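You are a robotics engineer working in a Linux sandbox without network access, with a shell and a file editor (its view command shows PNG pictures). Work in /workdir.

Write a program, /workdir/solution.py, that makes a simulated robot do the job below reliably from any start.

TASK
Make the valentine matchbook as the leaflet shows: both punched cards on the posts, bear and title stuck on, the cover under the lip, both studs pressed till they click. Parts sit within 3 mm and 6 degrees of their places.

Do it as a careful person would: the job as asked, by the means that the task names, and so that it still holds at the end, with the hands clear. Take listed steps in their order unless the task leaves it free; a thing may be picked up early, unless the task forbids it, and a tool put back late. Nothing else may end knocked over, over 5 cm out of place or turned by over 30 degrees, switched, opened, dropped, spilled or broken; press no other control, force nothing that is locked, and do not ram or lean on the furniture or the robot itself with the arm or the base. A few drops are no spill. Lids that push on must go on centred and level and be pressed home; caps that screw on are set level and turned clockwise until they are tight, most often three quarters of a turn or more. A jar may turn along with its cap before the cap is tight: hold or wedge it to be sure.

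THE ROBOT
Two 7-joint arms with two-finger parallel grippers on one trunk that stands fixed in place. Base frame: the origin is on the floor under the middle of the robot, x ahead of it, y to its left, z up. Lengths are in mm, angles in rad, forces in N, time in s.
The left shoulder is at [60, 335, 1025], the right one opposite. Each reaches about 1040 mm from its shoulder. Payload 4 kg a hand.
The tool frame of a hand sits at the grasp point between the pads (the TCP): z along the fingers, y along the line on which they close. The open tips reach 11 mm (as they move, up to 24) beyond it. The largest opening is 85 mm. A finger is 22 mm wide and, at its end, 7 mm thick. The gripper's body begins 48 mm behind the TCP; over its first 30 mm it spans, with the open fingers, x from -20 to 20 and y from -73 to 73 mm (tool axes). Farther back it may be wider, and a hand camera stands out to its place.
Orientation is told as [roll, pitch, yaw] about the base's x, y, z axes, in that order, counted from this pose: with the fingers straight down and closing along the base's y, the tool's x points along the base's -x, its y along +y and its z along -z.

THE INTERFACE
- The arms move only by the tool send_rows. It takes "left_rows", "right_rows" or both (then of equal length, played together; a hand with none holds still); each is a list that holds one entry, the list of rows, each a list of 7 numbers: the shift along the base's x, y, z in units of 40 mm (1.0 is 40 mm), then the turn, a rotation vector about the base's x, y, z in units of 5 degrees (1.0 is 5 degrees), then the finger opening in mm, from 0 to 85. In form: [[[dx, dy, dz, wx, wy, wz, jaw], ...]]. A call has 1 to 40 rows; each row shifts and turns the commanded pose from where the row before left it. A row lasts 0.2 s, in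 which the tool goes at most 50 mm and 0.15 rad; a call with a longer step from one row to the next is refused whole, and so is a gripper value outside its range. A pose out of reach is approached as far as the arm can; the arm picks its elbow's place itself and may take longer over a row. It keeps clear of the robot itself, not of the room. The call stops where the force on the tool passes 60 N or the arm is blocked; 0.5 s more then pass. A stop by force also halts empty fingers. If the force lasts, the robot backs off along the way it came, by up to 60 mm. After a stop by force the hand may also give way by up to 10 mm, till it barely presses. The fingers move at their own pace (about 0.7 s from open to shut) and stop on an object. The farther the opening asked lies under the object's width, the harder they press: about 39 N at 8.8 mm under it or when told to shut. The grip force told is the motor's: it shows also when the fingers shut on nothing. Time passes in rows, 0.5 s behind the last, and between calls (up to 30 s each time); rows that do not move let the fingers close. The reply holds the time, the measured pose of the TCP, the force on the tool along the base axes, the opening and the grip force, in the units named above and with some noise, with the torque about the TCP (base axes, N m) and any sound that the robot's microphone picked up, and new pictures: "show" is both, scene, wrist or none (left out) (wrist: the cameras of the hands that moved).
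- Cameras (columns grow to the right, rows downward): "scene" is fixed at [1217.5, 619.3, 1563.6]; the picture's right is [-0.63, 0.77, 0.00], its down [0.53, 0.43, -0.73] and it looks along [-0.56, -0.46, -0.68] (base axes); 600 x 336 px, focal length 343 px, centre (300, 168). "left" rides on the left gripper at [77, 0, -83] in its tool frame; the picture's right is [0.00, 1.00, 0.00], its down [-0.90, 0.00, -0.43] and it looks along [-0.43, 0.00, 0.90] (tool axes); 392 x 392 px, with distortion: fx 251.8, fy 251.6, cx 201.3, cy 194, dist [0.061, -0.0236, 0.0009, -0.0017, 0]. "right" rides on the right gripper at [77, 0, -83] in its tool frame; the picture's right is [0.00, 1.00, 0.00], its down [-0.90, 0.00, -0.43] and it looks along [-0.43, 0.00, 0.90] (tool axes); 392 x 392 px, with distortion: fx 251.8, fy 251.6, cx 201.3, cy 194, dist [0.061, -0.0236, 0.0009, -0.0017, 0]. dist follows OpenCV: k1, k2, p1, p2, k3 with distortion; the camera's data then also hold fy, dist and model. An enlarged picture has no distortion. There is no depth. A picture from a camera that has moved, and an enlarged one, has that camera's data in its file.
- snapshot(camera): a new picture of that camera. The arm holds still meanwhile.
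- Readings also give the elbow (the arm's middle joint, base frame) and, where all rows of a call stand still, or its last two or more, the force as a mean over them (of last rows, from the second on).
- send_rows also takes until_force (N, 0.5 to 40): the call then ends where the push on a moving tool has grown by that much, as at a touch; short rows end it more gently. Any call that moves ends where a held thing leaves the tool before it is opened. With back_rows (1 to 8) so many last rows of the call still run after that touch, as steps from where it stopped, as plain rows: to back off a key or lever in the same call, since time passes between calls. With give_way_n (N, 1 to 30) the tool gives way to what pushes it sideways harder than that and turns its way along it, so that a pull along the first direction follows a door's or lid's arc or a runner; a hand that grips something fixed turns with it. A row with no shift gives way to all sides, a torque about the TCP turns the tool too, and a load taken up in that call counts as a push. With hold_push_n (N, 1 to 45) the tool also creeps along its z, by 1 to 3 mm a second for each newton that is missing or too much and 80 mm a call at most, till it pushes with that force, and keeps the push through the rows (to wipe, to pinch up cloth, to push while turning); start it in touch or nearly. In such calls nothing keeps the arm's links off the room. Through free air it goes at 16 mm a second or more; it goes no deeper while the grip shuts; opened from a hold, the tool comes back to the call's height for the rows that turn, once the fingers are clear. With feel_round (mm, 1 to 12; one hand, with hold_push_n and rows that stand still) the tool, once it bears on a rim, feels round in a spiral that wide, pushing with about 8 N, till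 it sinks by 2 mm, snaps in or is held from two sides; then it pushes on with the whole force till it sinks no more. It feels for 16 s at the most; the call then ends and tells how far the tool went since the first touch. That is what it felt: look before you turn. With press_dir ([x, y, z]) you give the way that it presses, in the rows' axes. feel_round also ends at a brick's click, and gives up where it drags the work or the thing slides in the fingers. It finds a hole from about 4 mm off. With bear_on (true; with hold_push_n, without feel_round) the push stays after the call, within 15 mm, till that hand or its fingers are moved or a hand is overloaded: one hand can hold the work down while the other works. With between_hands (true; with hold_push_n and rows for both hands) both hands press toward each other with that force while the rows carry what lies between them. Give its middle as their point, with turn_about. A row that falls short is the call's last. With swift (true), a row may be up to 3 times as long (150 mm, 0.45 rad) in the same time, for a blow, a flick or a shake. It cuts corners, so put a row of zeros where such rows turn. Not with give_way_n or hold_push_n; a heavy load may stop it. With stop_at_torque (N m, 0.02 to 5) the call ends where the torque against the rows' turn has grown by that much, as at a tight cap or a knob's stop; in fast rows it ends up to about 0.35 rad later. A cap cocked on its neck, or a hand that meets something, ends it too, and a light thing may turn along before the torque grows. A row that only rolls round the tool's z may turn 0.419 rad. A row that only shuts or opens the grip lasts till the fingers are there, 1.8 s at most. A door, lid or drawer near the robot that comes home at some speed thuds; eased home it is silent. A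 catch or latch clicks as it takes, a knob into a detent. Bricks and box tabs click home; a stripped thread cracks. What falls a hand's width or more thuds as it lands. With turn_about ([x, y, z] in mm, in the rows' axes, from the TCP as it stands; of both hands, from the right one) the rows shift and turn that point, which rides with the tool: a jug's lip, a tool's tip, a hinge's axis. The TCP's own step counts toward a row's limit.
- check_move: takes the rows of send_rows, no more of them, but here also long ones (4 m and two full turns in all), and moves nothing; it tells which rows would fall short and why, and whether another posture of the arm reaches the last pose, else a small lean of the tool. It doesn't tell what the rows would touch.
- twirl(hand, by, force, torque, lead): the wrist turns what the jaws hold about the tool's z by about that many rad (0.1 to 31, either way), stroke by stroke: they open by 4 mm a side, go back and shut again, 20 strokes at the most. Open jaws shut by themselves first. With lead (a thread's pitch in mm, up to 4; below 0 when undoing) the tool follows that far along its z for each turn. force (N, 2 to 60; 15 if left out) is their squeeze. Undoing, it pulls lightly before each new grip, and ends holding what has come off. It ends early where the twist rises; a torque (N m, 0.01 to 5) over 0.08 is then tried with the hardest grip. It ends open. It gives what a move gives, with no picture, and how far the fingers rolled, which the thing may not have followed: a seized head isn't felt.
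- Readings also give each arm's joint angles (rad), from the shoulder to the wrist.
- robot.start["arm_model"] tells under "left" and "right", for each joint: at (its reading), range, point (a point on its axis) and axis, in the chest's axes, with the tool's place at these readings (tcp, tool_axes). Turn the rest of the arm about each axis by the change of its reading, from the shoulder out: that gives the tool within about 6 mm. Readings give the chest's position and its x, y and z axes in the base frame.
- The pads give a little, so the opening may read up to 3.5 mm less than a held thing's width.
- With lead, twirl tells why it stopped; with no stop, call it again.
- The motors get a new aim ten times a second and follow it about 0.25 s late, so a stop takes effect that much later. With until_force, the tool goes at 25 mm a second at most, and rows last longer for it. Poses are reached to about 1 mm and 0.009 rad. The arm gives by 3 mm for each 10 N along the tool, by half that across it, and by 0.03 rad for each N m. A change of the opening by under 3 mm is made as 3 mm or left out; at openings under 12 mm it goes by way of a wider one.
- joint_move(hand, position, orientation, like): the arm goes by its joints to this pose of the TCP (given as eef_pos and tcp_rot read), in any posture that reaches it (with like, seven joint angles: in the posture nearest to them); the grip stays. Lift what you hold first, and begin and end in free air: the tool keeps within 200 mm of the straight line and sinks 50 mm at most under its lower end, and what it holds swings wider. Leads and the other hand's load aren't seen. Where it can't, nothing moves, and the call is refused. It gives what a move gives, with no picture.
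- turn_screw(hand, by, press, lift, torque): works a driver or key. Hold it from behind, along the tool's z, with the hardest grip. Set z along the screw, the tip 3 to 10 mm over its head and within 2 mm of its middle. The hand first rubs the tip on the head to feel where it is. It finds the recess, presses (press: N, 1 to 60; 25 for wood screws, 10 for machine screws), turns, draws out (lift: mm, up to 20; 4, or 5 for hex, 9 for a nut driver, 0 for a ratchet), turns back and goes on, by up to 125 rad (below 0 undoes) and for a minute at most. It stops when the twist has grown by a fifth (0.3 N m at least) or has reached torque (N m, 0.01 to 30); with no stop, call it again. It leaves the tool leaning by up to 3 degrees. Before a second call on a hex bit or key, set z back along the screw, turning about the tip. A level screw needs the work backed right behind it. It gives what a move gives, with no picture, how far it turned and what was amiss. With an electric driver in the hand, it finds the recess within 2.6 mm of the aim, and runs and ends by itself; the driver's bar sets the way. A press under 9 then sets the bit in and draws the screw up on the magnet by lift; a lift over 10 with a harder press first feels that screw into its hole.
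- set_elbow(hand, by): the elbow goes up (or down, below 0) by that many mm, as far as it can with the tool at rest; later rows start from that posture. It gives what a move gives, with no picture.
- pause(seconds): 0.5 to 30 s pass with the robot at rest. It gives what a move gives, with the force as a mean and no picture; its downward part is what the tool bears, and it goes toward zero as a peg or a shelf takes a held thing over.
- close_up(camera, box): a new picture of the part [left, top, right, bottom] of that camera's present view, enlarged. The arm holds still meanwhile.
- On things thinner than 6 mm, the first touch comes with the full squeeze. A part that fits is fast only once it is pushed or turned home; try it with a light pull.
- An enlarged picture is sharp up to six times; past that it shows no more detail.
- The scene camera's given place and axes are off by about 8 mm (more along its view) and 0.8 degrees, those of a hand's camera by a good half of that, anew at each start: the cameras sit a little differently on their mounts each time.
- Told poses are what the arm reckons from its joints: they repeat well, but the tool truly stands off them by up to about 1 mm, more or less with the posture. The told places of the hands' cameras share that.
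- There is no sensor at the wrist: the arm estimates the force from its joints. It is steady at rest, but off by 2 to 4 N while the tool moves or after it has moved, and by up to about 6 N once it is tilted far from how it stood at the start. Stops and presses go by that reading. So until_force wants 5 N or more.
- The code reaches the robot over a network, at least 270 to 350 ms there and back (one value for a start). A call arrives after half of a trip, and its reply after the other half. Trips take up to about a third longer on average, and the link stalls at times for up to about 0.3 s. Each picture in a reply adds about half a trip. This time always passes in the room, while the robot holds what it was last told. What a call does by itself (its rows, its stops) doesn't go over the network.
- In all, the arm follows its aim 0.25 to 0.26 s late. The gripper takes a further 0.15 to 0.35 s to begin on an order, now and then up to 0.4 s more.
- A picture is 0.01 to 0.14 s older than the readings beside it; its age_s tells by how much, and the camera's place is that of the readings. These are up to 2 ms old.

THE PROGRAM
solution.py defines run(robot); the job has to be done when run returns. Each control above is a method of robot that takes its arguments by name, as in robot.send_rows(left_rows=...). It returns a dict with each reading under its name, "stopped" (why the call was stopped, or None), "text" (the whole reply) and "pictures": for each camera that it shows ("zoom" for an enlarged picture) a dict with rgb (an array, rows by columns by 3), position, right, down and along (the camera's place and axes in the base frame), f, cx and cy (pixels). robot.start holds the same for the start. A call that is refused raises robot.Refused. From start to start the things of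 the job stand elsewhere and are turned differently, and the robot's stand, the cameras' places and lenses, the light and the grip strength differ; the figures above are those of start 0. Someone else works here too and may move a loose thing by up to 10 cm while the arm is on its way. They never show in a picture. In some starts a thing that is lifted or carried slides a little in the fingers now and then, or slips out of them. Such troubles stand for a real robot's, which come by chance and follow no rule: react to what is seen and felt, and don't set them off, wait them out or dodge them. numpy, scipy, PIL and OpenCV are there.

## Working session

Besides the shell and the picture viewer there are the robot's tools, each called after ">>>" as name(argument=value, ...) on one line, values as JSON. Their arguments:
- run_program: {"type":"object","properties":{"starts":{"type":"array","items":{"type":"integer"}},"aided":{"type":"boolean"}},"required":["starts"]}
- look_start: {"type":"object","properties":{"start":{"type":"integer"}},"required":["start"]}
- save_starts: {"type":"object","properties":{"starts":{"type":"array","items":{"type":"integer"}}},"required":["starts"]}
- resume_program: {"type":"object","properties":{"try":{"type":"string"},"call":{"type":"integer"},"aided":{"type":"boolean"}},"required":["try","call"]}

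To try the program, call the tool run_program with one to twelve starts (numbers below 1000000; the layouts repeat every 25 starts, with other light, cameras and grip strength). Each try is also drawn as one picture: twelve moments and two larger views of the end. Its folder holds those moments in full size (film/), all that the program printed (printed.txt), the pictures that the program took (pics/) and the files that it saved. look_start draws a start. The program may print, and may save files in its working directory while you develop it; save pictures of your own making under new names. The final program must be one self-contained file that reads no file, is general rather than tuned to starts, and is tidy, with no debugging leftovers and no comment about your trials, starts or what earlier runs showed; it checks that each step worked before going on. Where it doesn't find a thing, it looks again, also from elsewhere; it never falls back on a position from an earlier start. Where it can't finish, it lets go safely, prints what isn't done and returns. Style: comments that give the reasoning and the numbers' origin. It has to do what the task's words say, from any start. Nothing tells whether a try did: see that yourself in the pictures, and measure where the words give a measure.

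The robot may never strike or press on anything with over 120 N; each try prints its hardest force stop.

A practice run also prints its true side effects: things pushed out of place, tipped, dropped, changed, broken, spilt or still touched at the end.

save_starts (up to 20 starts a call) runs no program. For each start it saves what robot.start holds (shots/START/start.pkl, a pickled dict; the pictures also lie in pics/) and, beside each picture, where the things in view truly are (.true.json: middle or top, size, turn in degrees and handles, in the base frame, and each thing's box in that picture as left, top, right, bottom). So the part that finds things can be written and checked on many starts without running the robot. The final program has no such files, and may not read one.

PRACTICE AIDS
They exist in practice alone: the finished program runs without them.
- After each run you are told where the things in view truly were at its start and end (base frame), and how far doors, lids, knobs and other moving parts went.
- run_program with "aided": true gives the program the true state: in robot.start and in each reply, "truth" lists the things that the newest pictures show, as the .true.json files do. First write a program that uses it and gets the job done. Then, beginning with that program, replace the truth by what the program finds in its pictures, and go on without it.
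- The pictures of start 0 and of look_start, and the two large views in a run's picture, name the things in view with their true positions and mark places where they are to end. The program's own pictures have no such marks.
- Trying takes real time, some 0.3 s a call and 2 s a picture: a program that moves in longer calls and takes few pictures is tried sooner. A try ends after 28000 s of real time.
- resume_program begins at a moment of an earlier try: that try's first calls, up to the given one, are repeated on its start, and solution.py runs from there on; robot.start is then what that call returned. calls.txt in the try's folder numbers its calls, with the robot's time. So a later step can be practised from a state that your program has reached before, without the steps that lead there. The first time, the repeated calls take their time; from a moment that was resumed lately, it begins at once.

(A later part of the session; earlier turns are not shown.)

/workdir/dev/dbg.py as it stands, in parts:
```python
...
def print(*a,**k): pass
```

>>> run_program(starts=[21,22,23,24,117,118,119,120,125,126,127,128], aided=false)

```text
start 21: the program ran to its end; ended at 762 s after 360 calls; force stops 0; side effects: none; picture: runs/084_start21/film.png
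truly, at the start (base frame, mm): blue punched card middle [675.0, 155.0, 771.0], turned 178.0 degrees; pink punched card middle [675.0, -275.0, 771.0], turned -178.0 degrees; padded bear sticker middle [580.0, 138.0, 771.0], turned 180.0 degrees; padded title sticker middle [580.0, -295.0, 771.0], turned 180.0 degrees; red press stud middle [603.0, -228.0, 766.0], turned 47.0 degrees; red press stud middle [610.0, -266.0, 766.0], turned 120.0 degrees; matchbook wrap front cover middle [640.0, -133.0, 768.0], turned to -0.0 degrees (shut 90.0, open 0.0); matchbook wrap spine middle [640.0, -86.0, 768.0], turned to -0.0 degrees (shut 90.0, open 0.0); grey project board middle [635.0, -60.0, 760.0], turned -90.0 degrees; matchbook wrap middle [640.0, -30.0, 768.0], turned 180.0 degrees; matchbook wrap lip middle [640.0, 41.0, 768.0], turned to 0.0 degrees (shut 90.0, open 0.0); matchbook wrap foot fold middle [640.0, 26.0, 768.0], turned to 0.0 degrees (shut 90.0, open 0.0); matchbook leaflet middle [641.0, 458.0, 883.0], turned -85.0 degrees
truly, at the end (base frame, mm): blue punched card middle [640.0, -28.0, 770.0], turned 179.0 degrees; padded bear sticker middle [640.0, -37.0, 773.0], turned 179.0 degrees; padded title sticker middle [640.0, -65.0, 777.0], turned -180.0 degrees; matchbook leaflet middle [641.0, 458.0, 883.0], turned -85.0 degrees
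truly, parts that move: matchbook wrap front cover turns from 90 (shut) to 0 (open) degrees: -0 at the start, -0 to 98.2 on the way, 95.2 at the end; matchbook wrap spine turns from 90 (shut) to 0 (open) degrees: -0 at the start, -1.8 to 118.9 on the way, 84.3 at the end; matchbook wrap lip turns from 90 (shut) to 0 (open) degrees: 0 at the start, 0 to 88.8 on the way, 76.6 at the end; matchbook wrap foot fold turns from 90 (shut) to 0 (open) degrees: 0 at the start, 0 to 115.7 on the way, 101.3 at the end

start 22: the program ran to its end; ended at 813 s after 395 calls; force stops 0; side effects: none; picture: runs/084_start22/film.png
truly, at the start (base frame, mm): blue punched card middle [675.0, 55.0, 771.0], turned 178.0 degrees; pink punched card middle [675.0, -375.0, 771.0], turned -178.0 degrees; padded bear sticker middle [580.0, 38.0, 771.0], turned 180.0 degrees; padded title sticker middle [580.0, -395.0, 771.0], turned 180.0 degrees; red press stud middle [511.0, -335.0, 758.0], turned 15.0 degrees; red press stud middle [702.0, -291.0, 766.0], turned 98.0 degrees; matchbook wrap lip middle [640.0, -59.0, 768.0], turned to 0.0 degrees (shut 90.0, open 0.0); matchbook wrap foot fold middle [640.0, -74.0, 768.0], turned to 0.0 degrees (shut 90.0, open 0.0); matchbook leaflet middle [624.0, 366.0, 883.0], turned -89.0 degrees; matchbook wrap middle [640.0, -130.0, 768.0], turned 180.0 degrees; matchbook wrap front cover middle [640.0, -233.0, 768.0], turned to -0.0 degrees (shut 90.0, open 0.0); matchbook wrap spine middle [640.0, -186.0, 768.0], turned to -0.0 degrees (shut 90.0, open 0.0); grey project board middle [635.0, -160.0, 760.0], turned -90.0 degrees; pink library card middle [835.0, 235.0, 750.0], turned -86.0 degrees
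truly, at the end (base frame, mm): blue punched card middle [643.0, -125.0, 770.0], turned 179.0 degrees; padded bear sticker middle [643.0, -135.0, 773.0], turned 179.0 degrees; padded title sticker middle [643.0, -163.0, 777.0], turned 180.0 degrees; matchbook leaflet middle [624.0, 366.0, 883.0], turned -89.0 degrees; matchbook wrap spine middle [642.0, -179.0, 772.0], turned to 87.7 degrees (shut 90.0, open 0.0)
truly, parts that move: matchbook wrap lip turns from 90 (shut) to 0 (open) degrees: 0 at the start, 0 to 89.9 on the way, 76.9 at the end; matchbook wrap foot fold turns from 90 (shut) to 0 (open) degrees: 0 at the start, 0 to 116.9 on the way, 101.1 at the end; matchbook wrap front cover turns from 90 (shut) to 0 (open) degrees: -0 at the start, -0.9 to 95.8 on the way, 91.8 at the end; matchbook wrap spine turns from 90 (shut) to 0 (open) degrees: -0 at the start, -1.6 to 118.6 on the way, 87.7 at the end

start 23: the program ran to its end; ended at 849 s after 385 calls; force stops 0; side effects: none; picture: runs/084_start23/film.png
truly, at the start (base frame, mm): blue punched card middle [725.0, 155.0, 771.0], turned 178.0 degrees; pink punched card middle [725.0, -275.0, 771.0], turned -178.0 degrees; padded bear sticker middle [630.0, 138.0, 771.0], turned 180.0 degrees; padded title sticker middle [630.0, -295.0, 771.0], turned 180.0 degrees; red press stud middle [589.0, -98.0, 766.0], turned -109.0 degrees; red press stud middle [755.0, -104.0, 766.0], turned -56.0 degrees; matchbook wrap front cover middle [690.0, -133.0, 768.0], turned to -0.0 degrees (shut 90.0, open 0.0); matchbook leaflet middle [662.0, 493.0, 883.0], turned -89.0 degrees; matchbook wrap lip middle [690.0, 41.0, 768.0], turned to 0.0 degrees (shut 90.0, open 0.0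); matchbook wrap spine middle [690.0, -86.0, 768.0], turned to -0.0 degrees (shut 90.0, open 0.0); matchbook wrap foot fold middle [690.0, 26.0, 768.0], turned to 0.0 degrees (shut 90.0, open 0.0); grey project board middle [685.0, -60.0, 760.0], turned -90.0 degrees; matchbook wrap middle [690.0, -30.0, 768.0], turned 180.0 degrees
truly, at the end (base frame, mm): blue punched card middle [690.0, -28.0, 770.0], turned 179.0 degrees; padded bear sticker middle [690.0, -37.0, 773.0], turned 178.0 degrees; padded title sticker middle [689.0, -64.0, 777.0], turned 179.0 degrees; red press stud middle [673.0, 14.0, 780.0], turned -112.0 degrees; red press stud middle [709.0, 13.0, 780.0], turned -169.0 degrees; matchbook leaflet middle [662.0, 493.0, 883.0], turned -89.0 degrees
truly, parts that move: matchbook wrap front cover turns from 90 (shut) to 0 (open) degrees: -0 at the start, -0 to 96 on the way, 93.1 at the end; matchbook wrap lip turns from 90 (shut) to 0 (open) degrees: 0 at the start, 0 to 87.5 on the way, 76.3 at the end; matchbook wrap spine turns from 90 (shut) to 0 (open) degrees: -0 at the start, -1.9 to 118.2 on the way, 86.4 at the end; matchbook wrap foot fold turns from 90 (shut) to 0 (open) degrees: 0 at the start, 0 to 118 on the way, 101.5 at the end
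trouble: no stud is to be seen where one should be

start 24: the program ran to its end; ended at 968 s after 446 calls; force stops 0; side effects: none; picture: runs/084_start24/film.png
truly, at the start (base frame, mm): blue punched card middle [675.0, 105.0, 771.0], turned 178.0 degrees; pink punched card middle [675.0, -325.0, 771.0], turned -178.0 degrees; padded bear sticker middle [580.0, 88.0, 771.0], turned 180.0 degrees; padded title sticker middle [580.0, -345.0, 771.0], turned 180.0 degrees; red press stud middle [713.0, -209.0, 766.0], turned 87.0 degrees; red press stud middle [749.0, -161.0, 757.0], turned 95.0 degrees; matchbook wrap front cover middle [640.0, -183.0, 768.0], turned to -0.0 degrees (shut 90.0, open 0.0); matchbook wrap spine middle [640.0, -136.0, 768.0], turned to -0.0 degrees (shut 90.0, open 0.0); grey project board middle [635.0, -110.0, 760.0], turned -90.0 degrees; matchbook wrap middle [640.0, -80.0, 768.0], turned 180.0 degrees; matchbook wrap lip middle [640.0, -9.0, 768.0], turned to 0.0 degrees (shut 90.0, open 0.0); matchbook wrap foot fold middle [640.0, -24.0, 768.0], turned to 0.0 degrees (shut 90.0, open 0.0); matchbook leaflet middle [635.0, 437.0, 883.0], turned -95.0 degrees; floral card scrap middle [836.0, -254.0, 756.0], turned -92.0 degrees
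truly, at the end (base frame, mm): blue punched card middle [644.0, -73.0, 770.0], turned 179.0 degrees; padded bear sticker middle [644.0, -84.0, 773.0], turned 179.0 degrees; padded title sticker middle [645.0, -111.0, 777.0], turned 179.0 degrees; red press stud middle [663.0, -33.0, 780.0], turned 87.0 degrees; matchbook leaflet middle [635.0, 437.0, 883.0], turned -95.0 degrees
truly, parts that move: matchbook wrap front cover turns from 90 (shut) to 0 (open) degrees: -0 at the start, -2.9 to 97.5 on the way, 96.2 at the end; matchbook wrap spine turns from 90 (shut) to 0 (open) degrees: -0 at the start, -2.1 to 118.3 on the way, 83.2 at the end; matchbook wrap lip turns from 90 (shut) to 0 (open) degrees: 0 at the start, 0 to 96.6 on the way, 77 at the end; matchbook wrap foot fold turns from 90 (shut) to 0 (open) degrees: 0 at the start, -0.1 to 113.6 on the way, 101 at the end
trouble: something slipped out of the right hand

start 117: the program ran to its end; ended at 818 s after 379 calls; force stops 0; side effects: none; picture: runs/084_start117/film.png
truly, at the start (base frame, mm): blue punched card middle [675.0, 155.0, 771.0], turned 178.0 degrees; pink punched card middle [675.0, -275.0, 771.0], turned -178.0 degrees; padded bear sticker middle [580.0, 138.0, 771.0], turned 180.0 degrees; padded title sticker middle [580.0, -295.0, 771.0], turned 180.0 degrees; red press stud middle [521.0, -173.0, 758.0], turned -173.0 degrees; red press stud middle [585.0, -190.0, 765.0], turned 88.0 degrees; matchbook wrap lip middle [640.0, 41.0, 768.0], turned to 0.0 degrees (shut 90.0, open 0.0); matchbook wrap foot fold middle [640.0, 26.0, 768.0], turned to 0.0 degrees (shut 90.0, open 0.0); matchbook leaflet middle [610.0, 484.0, 883.0], turned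 -90.0 degrees; matchbook wrap middle [640.0, -30.0, 768.0], turned 180.0 degrees; matchbook wrap front cover middle [640.0, -133.0, 768.0], turned to -0.0 degrees (shut 90.0, open 0.0); matchbook wrap spine middle [640.0, -86.0, 768.0], turned to -0.0 degrees (shut 90.0, open 0.0); grey project board middle [635.0, -60.0, 760.0], turned -90.0 degrees; pink library card middle [835.0, 335.0, 750.0], turned -86.0 degrees
truly, at the end (base frame, mm): blue punched card middle [641.0, -29.0, 770.0], turned -178.0 degrees; padded bear sticker middle [641.0, -38.0, 773.0], turned 180.0 degrees; padded title sticker middle [641.0, -66.0, 777.0], turned -179.0 degrees; matchbook leaflet middle [610.0, 484.0, 883.0], turned -90.0 degrees
truly, parts that move: matchbook wrap lip turns from 90 (shut) to 0 (open) degrees: 0 at the start, 0 to 85.6 on the way, 76.7 at the end; matchbook wrap foot fold turns from 90 (shut) to 0 (open) degrees: 0 at the start, 0 to 115.8 on the way, 101.2 at the end; matchbook wrap front cover turns from 90 (shut) to 0 (open) degrees: -0 at the start, -0 to 96.1 on the way, 92.9 at the end; matchbook wrap spine turns from 90 (shut) to 0 (open) degrees: -0 at the start, -1.6 to 118.4 on the way, 86.6 at the end

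start 118: the program ran to its end; ended at 786 s after 378 calls; force stops 0; side effects: none; picture: runs/084_start118/film.png
truly, at the start (base frame, mm): blue punched card middle [675.0, 205.0, 771.0], turned 178.0 degrees; pink punched card middle [675.0, -225.0, 771.0], turned -178.0 degrees; padded bear sticker middle [580.0, 188.0, 771.0], turned 180.0 degrees; padded title sticker middle [580.0, -245.0, 771.0], turned 180.0 degrees; red press stud middle [579.0, 95.0, 766.0], turned -22.0 degrees; red press stud middle [536.0, -163.0, 766.0], turned -56.0 degrees; matchbook wrap front cover middle [640.0, -83.0, 768.0], turned to -0.0 degrees (shut 90.0, open 0.0); matchbook wrap spine middle [640.0, -36.0, 768.0], turned to -0.0 degrees (shut 90.0, open 0.0); matchbook wrap middle [640.0, 20.0, 768.0], turned 180.0 degrees; grey project board middle [635.0, -10.0, 760.0], turned -90.0 degrees; matchbook wrap foot fold middle [640.0, 76.0, 768.0], turned to 0.0 degrees (shut 90.0, open 0.0); matchbook wrap lip middle [640.0, 91.0, 768.0], turned to 0.0 degrees (shut 90.0, open 0.0); matchbook leaflet middle [643.0, 527.0, 883.0], turned -91.0 degrees; floral card scrap middle [836.0, -154.0, 756.0], turned -92.0 degrees
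truly, at the end (base frame, mm): blue punched card middle [641.0, 22.0, 770.0], turned 179.0 degrees; padded bear sticker middle [641.0, 12.0, 773.0], turned 178.0 degrees; padded title sticker middle [641.0, -15.0, 777.0], turned 179.0 degrees; red press stud middle [624.0, 63.0, 780.0], turned -24.0 degrees; matchbook leaflet middle [643.0, 527.0, 883.0], turned -91.0 degrees
truly, parts that move: matchbook wrap front cover turns from 90 (shut) to 0 (open) degrees: -0 at the start, -0.1 to 95.7 on the way, 91.7 at the end; matchbook wrap spine turns from 90 (shut) to 0 (open) degrees: -0 at the start, -1.6 to 119.1 on the way, 87.8 at the end; matchbook wrap foot fold turns from 90 (shut) to 0 (open) degrees: 0 at the start, 0 to 117.5 on the way, 101.2 at the end; matchbook wrap lip turns from 90 (shut) to 0 (open) degrees: 0 at the start, 0 to 95.6 on the way, 76.7 at the end
trouble: something slipped out of the right hand

start 119: the program ran to its end; ended at 744 s after 363 calls; force stops 0; side effects: none; picture: runs/084_start119/film.png
truly, at the start (base frame, mm): blue punched card middle [725.0, 255.0, 771.0], turned 178.0 degrees; pink punched card middle [725.0, -175.0, 771.0], turned -178.0 degrees; padded bear sticker middle [630.0, 238.0, 771.0], turned 180.0 degrees; padded title sticker middle [630.0, -195.0, 771.0], turned 180.0 degrees; red press stud middle [671.0, -92.0, 766.0], turned -107.0 degrees; red press stud middle [632.0, -2.0, 766.0], turned 155.0 degrees; matchbook wrap front cover middle [690.0, -33.0, 768.0], turned to -0.0 degrees (shut 90.0, open 0.0); matchbook wrap spine middle [690.0, 14.0, 768.0], turned to -0.0 degrees (shut 90.0, open 0.0); grey project board middle [685.0, 40.0, 760.0], turned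 -90.0 degrees; matchbook wrap middle [690.0, 70.0, 768.0], turned 180.0 degrees; matchbook wrap foot fold middle [690.0, 126.0, 768.0], turned to 0.0 degrees (shut 90.0, open 0.0)
truly, at the end (base frame, mm): blue punched card middle [691.0, 72.0, 770.0], turned 179.0 degrees; pink punched card middle [691.0, 71.0, 771.0], turned 180.0 degrees; padded bear sticker middle [690.0, 63.0, 773.0], turned 178.0 degrees; padded title sticker middle [691.0, 34.0, 777.0], turned 180.0 degrees; red press stud middle [674.0, 112.0, 780.0], turned -107.0 degrees; red press stud middle [710.0, 112.0, 780.0], turned 154.0 degrees; matchbook leaflet middle [671.0, 596.0, 883.0], turned -86.0 degrees
truly, parts that move: matchbook wrap front cover turns from 90 (shut) to 0 (open) degrees: -0 at the start, -0.1 to 95.8 on the way, 91.8 at the end; matchbook wrap spine turns from 90 (shut) to 0 (open) degrees: -0 at the start, -1.7 to 118.1 on the way, 87.7 at the end; matchbook wrap foot fold turns from 90 (shut) to 0 (open) degrees: 0 at the start, -0.4 to 115.5 on the way, 101.1 at the end; matchbook wrap lip turns from 90 (shut) to 0 (open) degrees: 0 at the start, 0 to 97.1 on the way, 76.9 at the end

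start 120: the program ran to its end; ended at 1047 s after 479 calls; force stops 0; side effects: none; picture: runs/084_start120/film.png
truly, at the start (base frame, mm): blue punched card middle [725.0, 155.0, 771.0], turned 178.0 degrees; pink punched card middle [725.0, -275.0, 771.0], turned -178.0 degrees; padded bear sticker middle [630.0, 138.0, 771.0], turned 180.0 degrees; padded title sticker middle [630.0, -295.0, 771.0], turned 180.0 degrees; red press stud middle [577.0, -54.0, 758.0], turned -126.0 degrees; matchbook wrap front cover middle [690.0, -133.0, 768.0], turned to -0.0 degrees (shut 90.0, open 0.0); matchbook wrap spine middle [690.0, -86.0, 768.0], turned to -0.0 degrees (shut 90.0, open 0.0); matchbook leaflet middle [688.0, 465.0, 883.0], turned -85.0 degrees; grey project board middle [685.0, -60.0, 760.0], turned -90.0 degrees; matchbook wrap middle [690.0, -30.0, 768.0], turned 180.0 degrees; matchbook wrap foot fold middle [690.0, 26.0, 768.0], turned to 0.0 degrees (shut 90.0, open 0.0); matchbook wrap lip middle [690.0, 41.0, 768.0], turned to 0.0 degrees (shut 90.0, open 0.0)
truly, at the end (base frame, mm): blue punched card middle [692.0, -14.0, 770.0], turned 176.0 degrees; padded bear sticker middle [691.0, -23.0, 773.0], turned 175.0 degrees; padded title sticker middle [689.0, -50.0, 777.0], turned 176.0 degrees; matchbook leaflet middle [688.0, 465.0, 883.0], turned -85.0 degrees
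truly, parts that move: matchbook wrap front cover turns from 90 (shut) to 0 (open) degrees: -0 at the start, -0 to 96.5 on the way, 93.9 at the end; matchbook wrap spine turns from 90 (shut) to 0 (open) degrees: -0 at the start, -1.9 to 118.6 on the way, 85.6 at the end; matchbook wrap foot fold turns from 90 (shut) to 0 (open) degrees: 0 at the start, -0.4 to 117.2 on the way, 101.2 at the end; matchbook wrap lip turns from 90 (shut) to 0 (open) degrees: 0 at the start, 0 to 94.7 on the way, 76.7 at the end
trouble: a post's mouth is not to be seen

start 125: the program ran to its end; ended at 1046 s after 503 calls; force stops 0; side effects: none; picture: runs/084_start125/film.png
truly, at the start (base frame, mm): blue punched card middle [675.0, 155.0, 771.0], turned 178.0 degrees; pink punched card middle [675.0, -275.0, 771.0], turned -178.0 degrees; padded bear sticker middle [580.0, 138.0, 771.0], turned 180.0 degrees; padded title sticker middle [580.0, -295.0, 771.0], turned 180.0 degrees; red press stud middle [496.0, -331.0, 757.0], turned -90.0 degrees; red press stud middle [743.0, -141.0, 758.0], turned -2.0 degrees; matchbook wrap front cover middle [640.0, -133.0, 768.0], turned to -0.0 degrees (shut 90.0, open 0.0); matchbook wrap spine middle [640.0, -86.0, 768.0], turned to -0.0 degrees (shut 90.0, open 0.0); grey project board middle [635.0, -60.0, 760.0], turned -90.0 degrees; matchbook wrap middle [640.0, -30.0, 768.0], turned 180.0 degrees; matchbook wrap foot fold middle [640.0, 26.0, 768.0], turned to 0.0 degrees (shut 90.0, open 0.0); matchbook wrap lip middle [640.0, 41.0, 768.0], turned to 0.0 degrees (shut 90.0, open 0.0); floral card scrap middle [836.0, -204.0, 756.0], turned -92.0 degrees
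truly, at the end (base frame, mm): blue punched card middle [640.0, -29.0, 770.0], turned 179.0 degrees; pink punched card middle [640.0, -29.0, 771.0], turned 179.0 degrees; padded bear sticker middle [640.0, -38.0, 773.0], turned 179.0 degrees; padded title sticker middle [640.0, -65.0, 777.0], turned 180.0 degrees; matchbook leaflet middle [635.0, 478.0, 883.0], turned -95.0 degrees
truly, parts that move: matchbook wrap front cover turns from 90 (shut) to 0 (open) degrees: -0 at the start, -0 to 98.3 on the way, 97.6 at the end; matchbook wrap spine turns from 90 (shut) to 0 (open) degrees: -0 at the start, -1.8 to 118.9 on the way, 81.9 at the end; matchbook wrap foot fold turns from 90 (shut) to 0 (open) degrees: 0 at the start, 0 to 118 on the way, 101.2 at the end; matchbook wrap lip turns from 90 (shut) to 0 (open) degrees: 0 at the start, -0.1 to 91 on the way, 76.7 at the end
trouble: something slipped out of the right hand
trouble: the right hand did not get a grip
trouble: something slipped out of the right hand
trouble: the right hand did not get a grip

start 126: the program ran to its end; ended at 869 s after 392 calls; force stops 0; side effects: none; picture: runs/084_start126/film.png
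truly, at the start (base frame, mm): blue punched card middle [675.0, 155.0, 771.0], turned 178.0 degrees; pink punched card middle [675.0, -275.0, 771.0], turned -178.0 degrees; padded bear sticker middle [580.0, 138.0, 771.0], turned 180.0 degrees; padded title sticker middle [580.0, -295.0, 771.0], turned 180.0 degrees; red press stud middle [588.0, 52.0, 766.0], turned -38.0 degrees; red press stud middle [722.0, -56.0, 766.0], turned 81.0 degrees; matchbook wrap spine middle [640.0, -86.0, 768.0], turned to -0.0 degrees (shut 90.0, open 0.0); matchbook wrap front cover middle [640.0, -133.0, 768.0], turned to -0.0 degrees (shut 90.0, open 0.0); matchbook leaflet middle [633.0, 479.0, 883.0], turned -95.0 degrees; matchbook wrap middle [640.0, -30.0, 768.0], turned 180.0 degrees; grey project board middle [635.0, -60.0, 760.0], turned -90.0 degrees; matchbook wrap foot fold middle [640.0, 26.0, 768.0], turned to 0.0 degrees (shut 90.0, open 0.0); matchbook wrap lip middle [640.0, 41.0, 768.0], turned to 0.0 degrees (shut 90.0, open 0.0)
truly, at the end (base frame, mm): blue punched card middle [639.0, -28.0, 770.0], turned -180.0 degrees; padded bear sticker middle [640.0, -38.0, 773.0], turned -180.0 degrees; padded title sticker middle [640.0, -65.0, 777.0], turned 180.0 degrees; red press stud middle [622.0, 13.0, 780.0], turned -53.0 degrees; red press stud middle [658.0, 13.0, 780.0], turned -33.0 degrees; matchbook leaflet middle [633.0, 479.0, 883.0], turned -95.0 degrees
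truly, parts that move: matchbook wrap spine turns from 90 (shut) to 0 (open) degrees: -0 at the start, -1.6 to 118.7 on the way, 83.6 at the end; matchbook wrap front cover turns from 90 (shut) to 0 (open) degrees: -0 at the start, -0 to 96.9 on the way, 95.9 at the end; matchbook wrap foot fold turns from 90 (shut) to 0 (open) degrees: 0 at the start, -0.3 to 116.6 on the way, 101 at the end; matchbook wrap lip turns from 90 (shut) to 0 (open) degrees: 0 at the start, 0 to 94.4 on the way, 77 at the end
trouble: something slipped out of the right hand

start 127: the program ran to its end; ended at 777 s after 360 calls; force stops 0; side effects: none; picture: runs/084_start127/film.png
truly, at the start (base frame, mm): blue punched card middle [725.0, 155.0, 771.0], turned 178.0 degrees; pink punched card middle [725.0, -275.0, 771.0], turned -178.0 degrees; padded bear sticker middle [630.0, 138.0, 771.0], turned 180.0 degrees; padded title sticker middle [630.0, -295.0, 771.0], turned 180.0 degrees; red press stud middle [571.0, -313.0, 758.0], turned -37.0 degrees; red press stud middle [774.0, -146.0, 766.0], turned -28.0 degrees; matchbook wrap lip middle [690.0, 41.0, 768.0], turned to 0.0 degrees (shut 90.0, open 0.0); matchbook wrap foot fold middle [690.0, 26.0, 768.0], turned to 0.0 degrees (shut 90.0, open 0.0); matchbook wrap front cover middle [690.0, -133.0, 768.0], turned to -0.0 degrees (shut 90.0, open 0.0); matchbook leaflet middle [668.0, 481.0, 883.0], turned -88.0 degrees; matchbook wrap middle [690.0, -30.0, 768.0], turned 180.0 degrees; matchbook wrap spine middle [690.0, -86.0, 768.0], turned to -0.0 degrees (shut 90.0, open 0.0); grey project board middle [685.0, -60.0, 760.0], turned -90.0 degrees
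truly, at the end (base frame, mm): blue punched card middle [692.0, -25.0, 770.0], turned 179.0 degrees; padded bear sticker middle [691.0, -34.0, 773.0], turned 178.0 degrees; padded title sticker middle [692.0, -62.0, 777.0], turned 179.0 degrees; red press stud middle [711.0, 16.0, 780.0], turned -27.0 degrees; matchbook leaflet middle [668.0, 481.0, 883.0], turned -88.0 degrees
truly, parts that move: matchbook wrap lip turns from 90 (shut) to 0 (open) degrees: 0 at the start, 0 to 90.4 on the way, 76.6 at the end; matchbook wrap foot fold turns from 90 (shut) to 0 (open) degrees: 0 at the start, 0 to 116.3 on the way, 101.3 at the end; matchbook wrap front cover turns from 90 (shut) to 0 (open) degrees: -0 at the start, -0 to 94.9 on the way, 88.6 at the end; matchbook wrap spine turns from 90 (shut) to 0 (open) degrees: -0 at the start, -1 to 118.7 on the way, 91 at the end

start 128: the program ran to its end; ended at 832 s after 385 calls; force stops 0; side effects: none; picture: runs/084_start128/film.png
truly, at the start (base frame, mm): blue punched card middle [725.0, 205.0, 771.0], turned 178.0 degrees; pink punched card middle [725.0, -225.0, 771.0], turned -178.0 degrees; padded bear sticker middle [630.0, 188.0, 771.0], turned 180.0 degrees; padded title sticker middle [630.0, -245.0, 771.0], turned 180.0 degrees; red press stud middle [618.0, 60.0, 766.0], turned -164.0 degrees; red press stud middle [748.0, -58.0, 766.0], turned 66.0 degrees; matchbook wrap lip middle [690.0, 91.0, 768.0], turned to 0.0 degrees (shut 90.0, open 0.0); matchbook wrap foot fold middle [690.0, 76.0, 768.0], turned to 0.0 degrees (shut 90.0, open 0.0); matchbook wrap front cover middle [690.0, -83.0, 768.0], turned to -0.0 degrees (shut 90.0, open 0.0); matchbook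 wrap middle [690.0, 20.0, 768.0], turned 180.0 degrees; matchbook wrap spine middle [690.0, -36.0, 768.0], turned to -0.0 degrees (shut 90.0, open 0.0); matchbook leaflet middle [710.0, 557.0, 883.0], turned -90.0 degrees; grey project board middle [685.0, -10.0, 760.0], turned -90.0 degrees
truly, at the end (base frame, mm): blue punched card middle [691.0, 22.0, 770.0], turned -180.0 degrees; padded bear sticker middle [690.0, 13.0, 773.0], turned 179.0 degrees; padded title sticker middle [691.0, -15.0, 777.0], turned 180.0 degrees; red press stud middle [673.0, 63.0, 780.0], turned 157.0 degrees; red press stud middle [709.0, 63.0, 780.0], turned 65.0 degrees; matchbook leaflet middle [710.0, 557.0, 883.0], turned -90.0 degrees
truly, parts that move: matchbook wrap lip turns from 90 (shut) to 0 (open) degrees: 0 at the start, 0 to 97.1 on the way, 76.7 at the end; matchbook wrap foot fold turns from 90 (shut) to 0 (open) degrees: 0 at the start, -0.1 to 117 on the way, 101.2 at the end; matchbook wrap front cover turns from 90 (shut) to 0 (open) degrees: -0 at the start, -0 to 95.4 on the way, 90 at the end; matchbook wrap spine turns from 90 (shut) to 0 (open) degrees: -0 at the start, -1.1 to 118.6 on the way, 89.5 at the end
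trouble: something slipped out of the right hand
```

View /workdir/runs/084_start120/film.png

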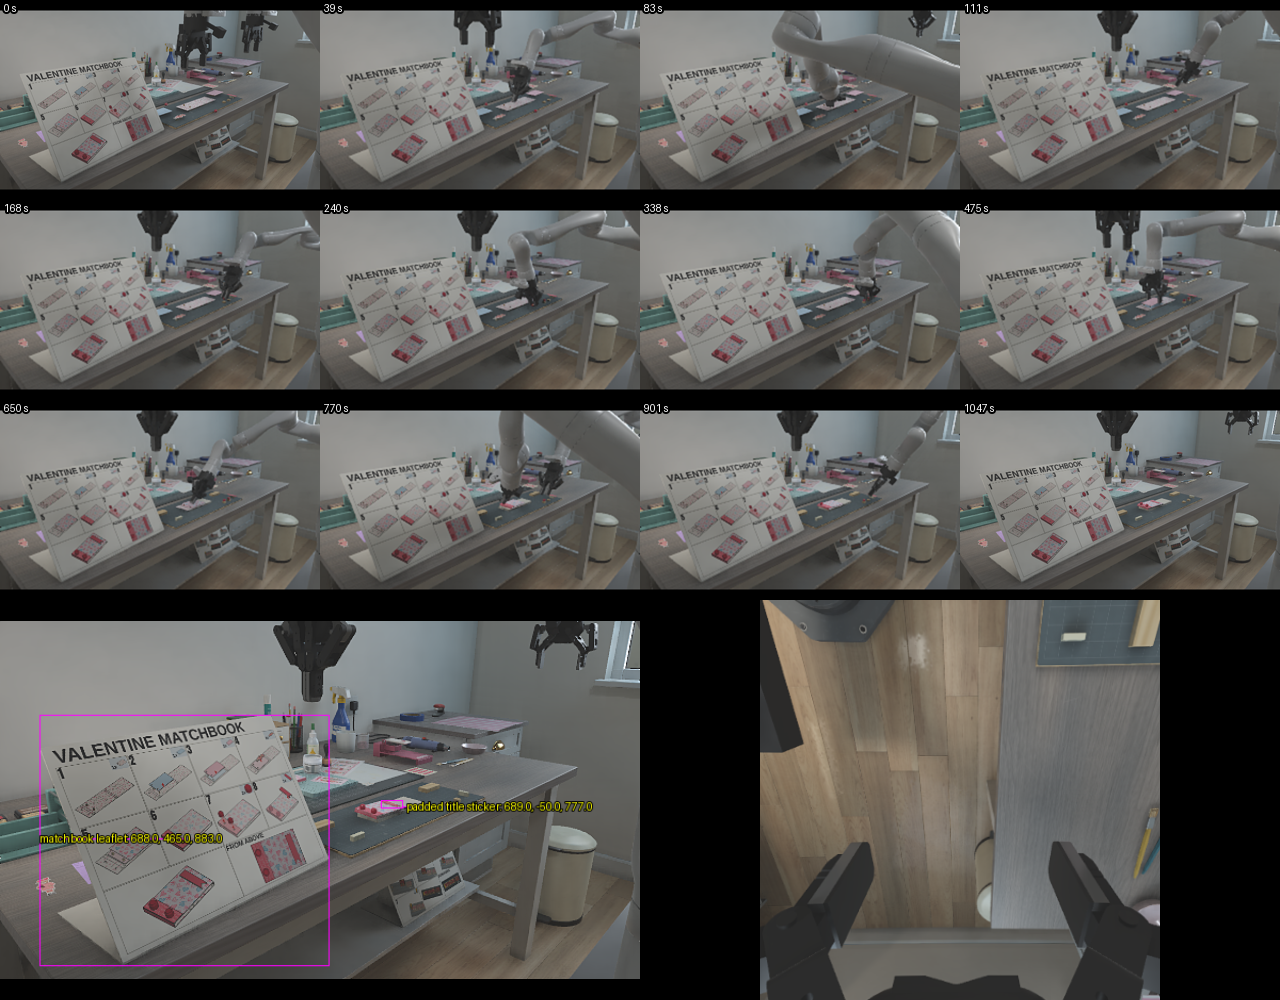

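```bash
cd /workdir; ls runs/084_start120 runs/084_start120/film; ls runs/084_start120/pics | tail -8; cat runs/084_start120/printed.txt; head -5 runs/084_start120/calls.txt | cut -c1-300; grep -c snap runs/084_start*/calls.txt; cat dev/mont.py
```

```text
runs/084_start120:
calls.txt
film
film.png
pics
printed.txt
solution.py

runs/084_start120/film:
00_0s.png
01_39s.png
02_83s.png
03_111s.png
04_168s.png
05_240s.png
06_338s.png
07_475s.png
08_650s.png
09_770s.png
10_901s.png
11_1047s.png
527_zoom.json
527_zoom.png
529_right.json
529_right.png
530_zoom.json
530_zoom.png
531_zoom.json
531_zoom.png
trouble: a post's mouth is not to be seen
1 1.6 s send_rows
2 5.5 s joint_move
3 7.0 s send_rows
4 10.8 s joint_move
5 14.1 s send_rows
runs/084_start117/calls.txt:14
runs/084_start118/calls.txt:19
runs/084_start119/calls.txt:14
runs/084_start120/calls.txt:19
runs/084_start125/calls.txt:30
runs/084_start126/calls.txt:16
runs/084_start127/calls.txt:14
runs/084_start128/calls.txt:16
runs/084_start21/calls.txt:14
runs/084_start22/calls.txt:14
runs/084_start23/calls.txt:16
runs/084_start24/calls.txt:20
import sys
from PIL import Image, ImageDraw
out=sys.argv[1]; cols=int(sys.argv[2]); sc=float(sys.argv[3]); fs=sys.argv[4:]
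ims=[Image.open(f).convert('RGB') for f in fs]
w=int(max(i.width for i in ims)*sc); h=int(max(i.height for i in ims)*sc)
rows=(len(ims)+cols-1)//cols
M=Image.new('RGB',(w*cols,h*rows))
for k,(i,f) in enumerate(zip(ims,fs)):
    i=i.resize((int(i.width*sc),int(i.height*sc)),Image.LANCZOS)
    ImageDraw.Draw(i).text((3,3),f.split('/')[-1],fill=(255,255,0))
    M.paste(i,((k%cols)*w,(k//cols)*h))
M.save(out)
```

```bash
cd /workdir; mkdir -p /tmp/end; rm -f /tmp/end/*; for s in 21 22 23 24 117 118 119 120 125 126 127 128; do f=$(ls runs/084_start$s/pics/*_zoom.png | tail -2 | head -1); cp $f /tmp/end/$(printf %03d $s).png; done; python3 dev/mont.py /tmp/end.png 4 1 /tmp/end/*.png; python3 -c "
from PIL import Image; print(Image.open('/tmp/end.png').size)"
```

```text
(1568, 1176)
```

View /tmp/end.png

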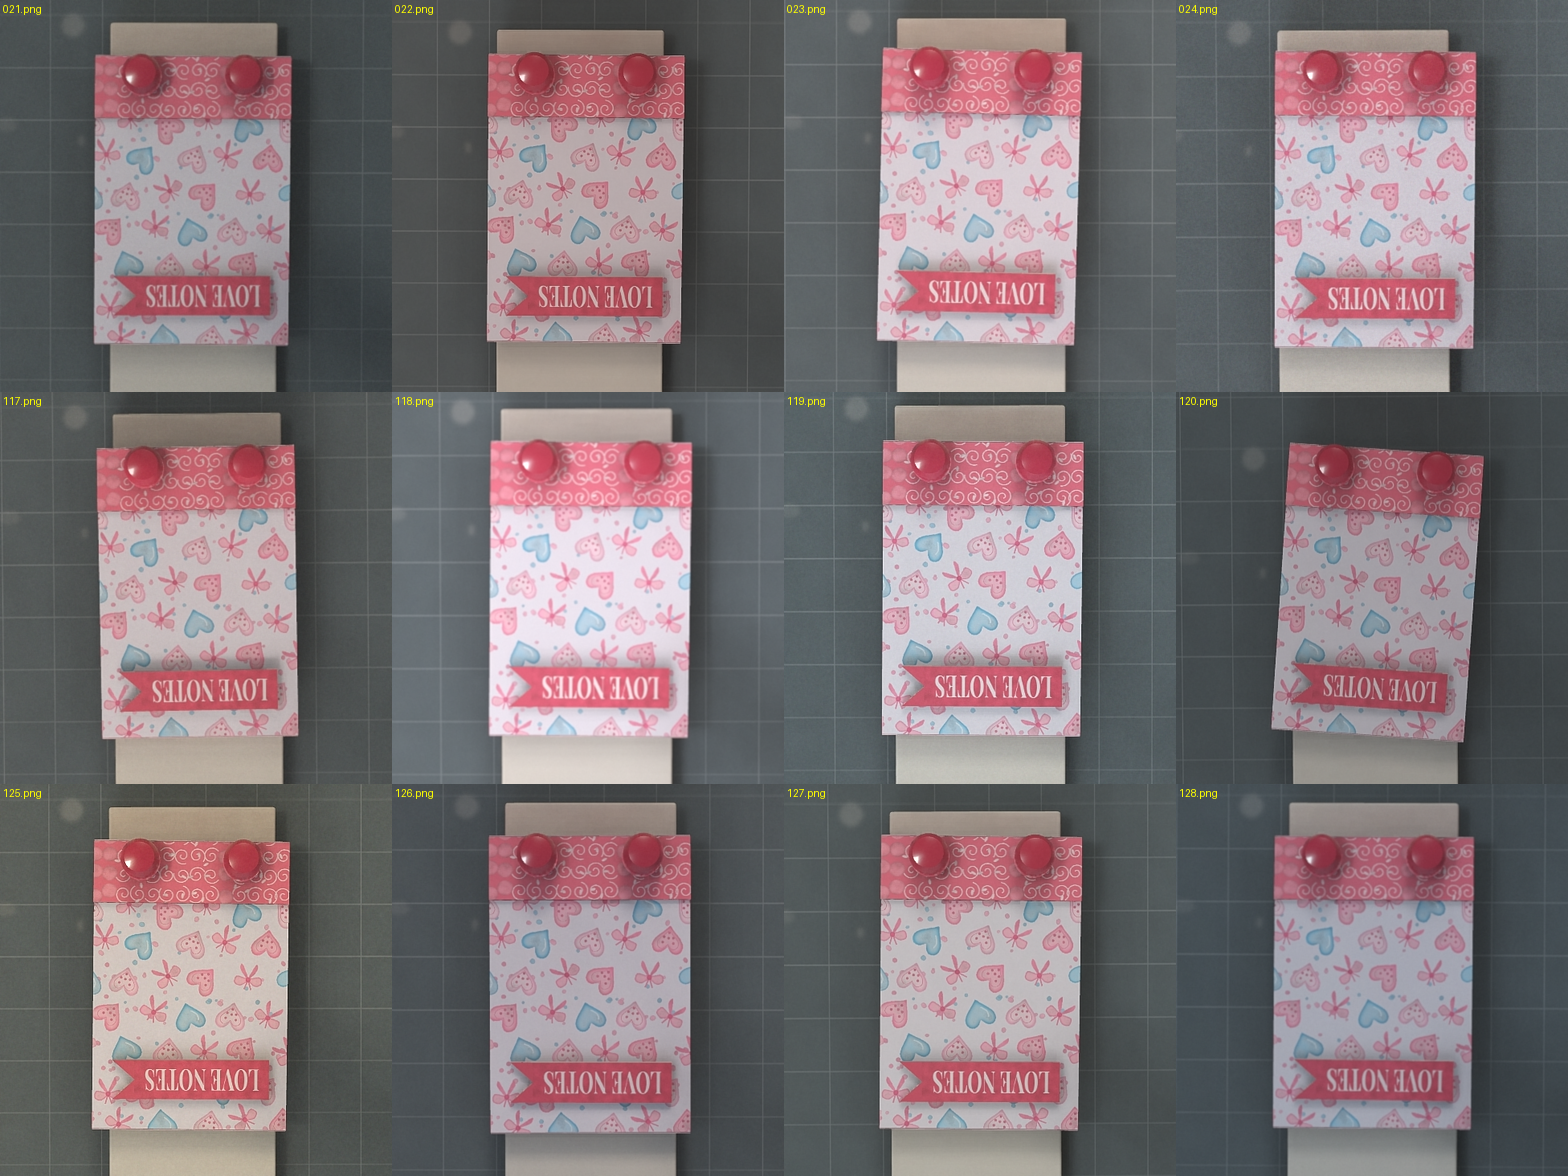

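```bash
cd /workdir; d=runs/084_start120; awk '$2>690' $d/calls.txt | grep -v send_rows | awk '{printf "%s:%s:%s ", $1,$2,$4}'; echo; ls $d/pics/*.png | tail -48 | xargs -n1 basename | tr '\n' ' '; python3 dev/mont.py /tmp/m.png 8 0.5 $(ls $d/pics/*.png | tail -48)
```

```text
310:705.3:close_up 314:713.8:close_up 323:732.5:close_up 343:770.5:close_up 352:787.5:close_up 363:804.5:close_up 370:824.0:snapshot 371:824.6:close_up 373:828.8:snapshot 375:832.5:snapshot 377:838.5:close_up 379:843.1:close_up 381:848.0:close_up 390:864.3:close_up 401:887.8:joint_move 402:891.7:joint_move 403:895.8:joint_move 405:900.7:close_up 408:908.6:close_up 411:916.6:snapshot 413:920.3:snapshot 415:925.5:close_up 424:942.8:close_up 441:973.5:snapshot 442:974.1:close_up 444:978.2:close_up 451:991.8:close_up 453:997.9:close_up 472:1035.6:snapshot 473:1036.2:close_up 475:1038.5:snapshot 476:1039.1:close_up 477:1039.7:close_up 
236_zoom.png 243_zoom.png 246_zoom.png 253_zoom.png 256_zoom.png 258_right.png 259_zoom.png 261_zoom.png 269_zoom.png 271_zoom.png 295_right.png 296_zoom.png 297_zoom.png 298_zoom.png 300_right.png 302_right.png 312_zoom.png 338_zoom.png 357_zoom.png 361_zoom.png 371_zoom.png 392_zoom.png 401_zoom.png 412_zoom.png 420_right.png 421_zoom.png 423_right.png 425_right.png 427_zoom.png 429_zoom.png 431_zoom.png 441_zoom.png 456_zoom.png 460_zoom.png 463_right.png 465_right.png 467_zoom.png 476_zoom.png 494_right.png 495_zoom.png 497_zoom.png 504_zoom.png 506_zoom.png 526_right.png 527_zoom.png 529_right.png 530_zoom.png 531_zoom.png 
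```

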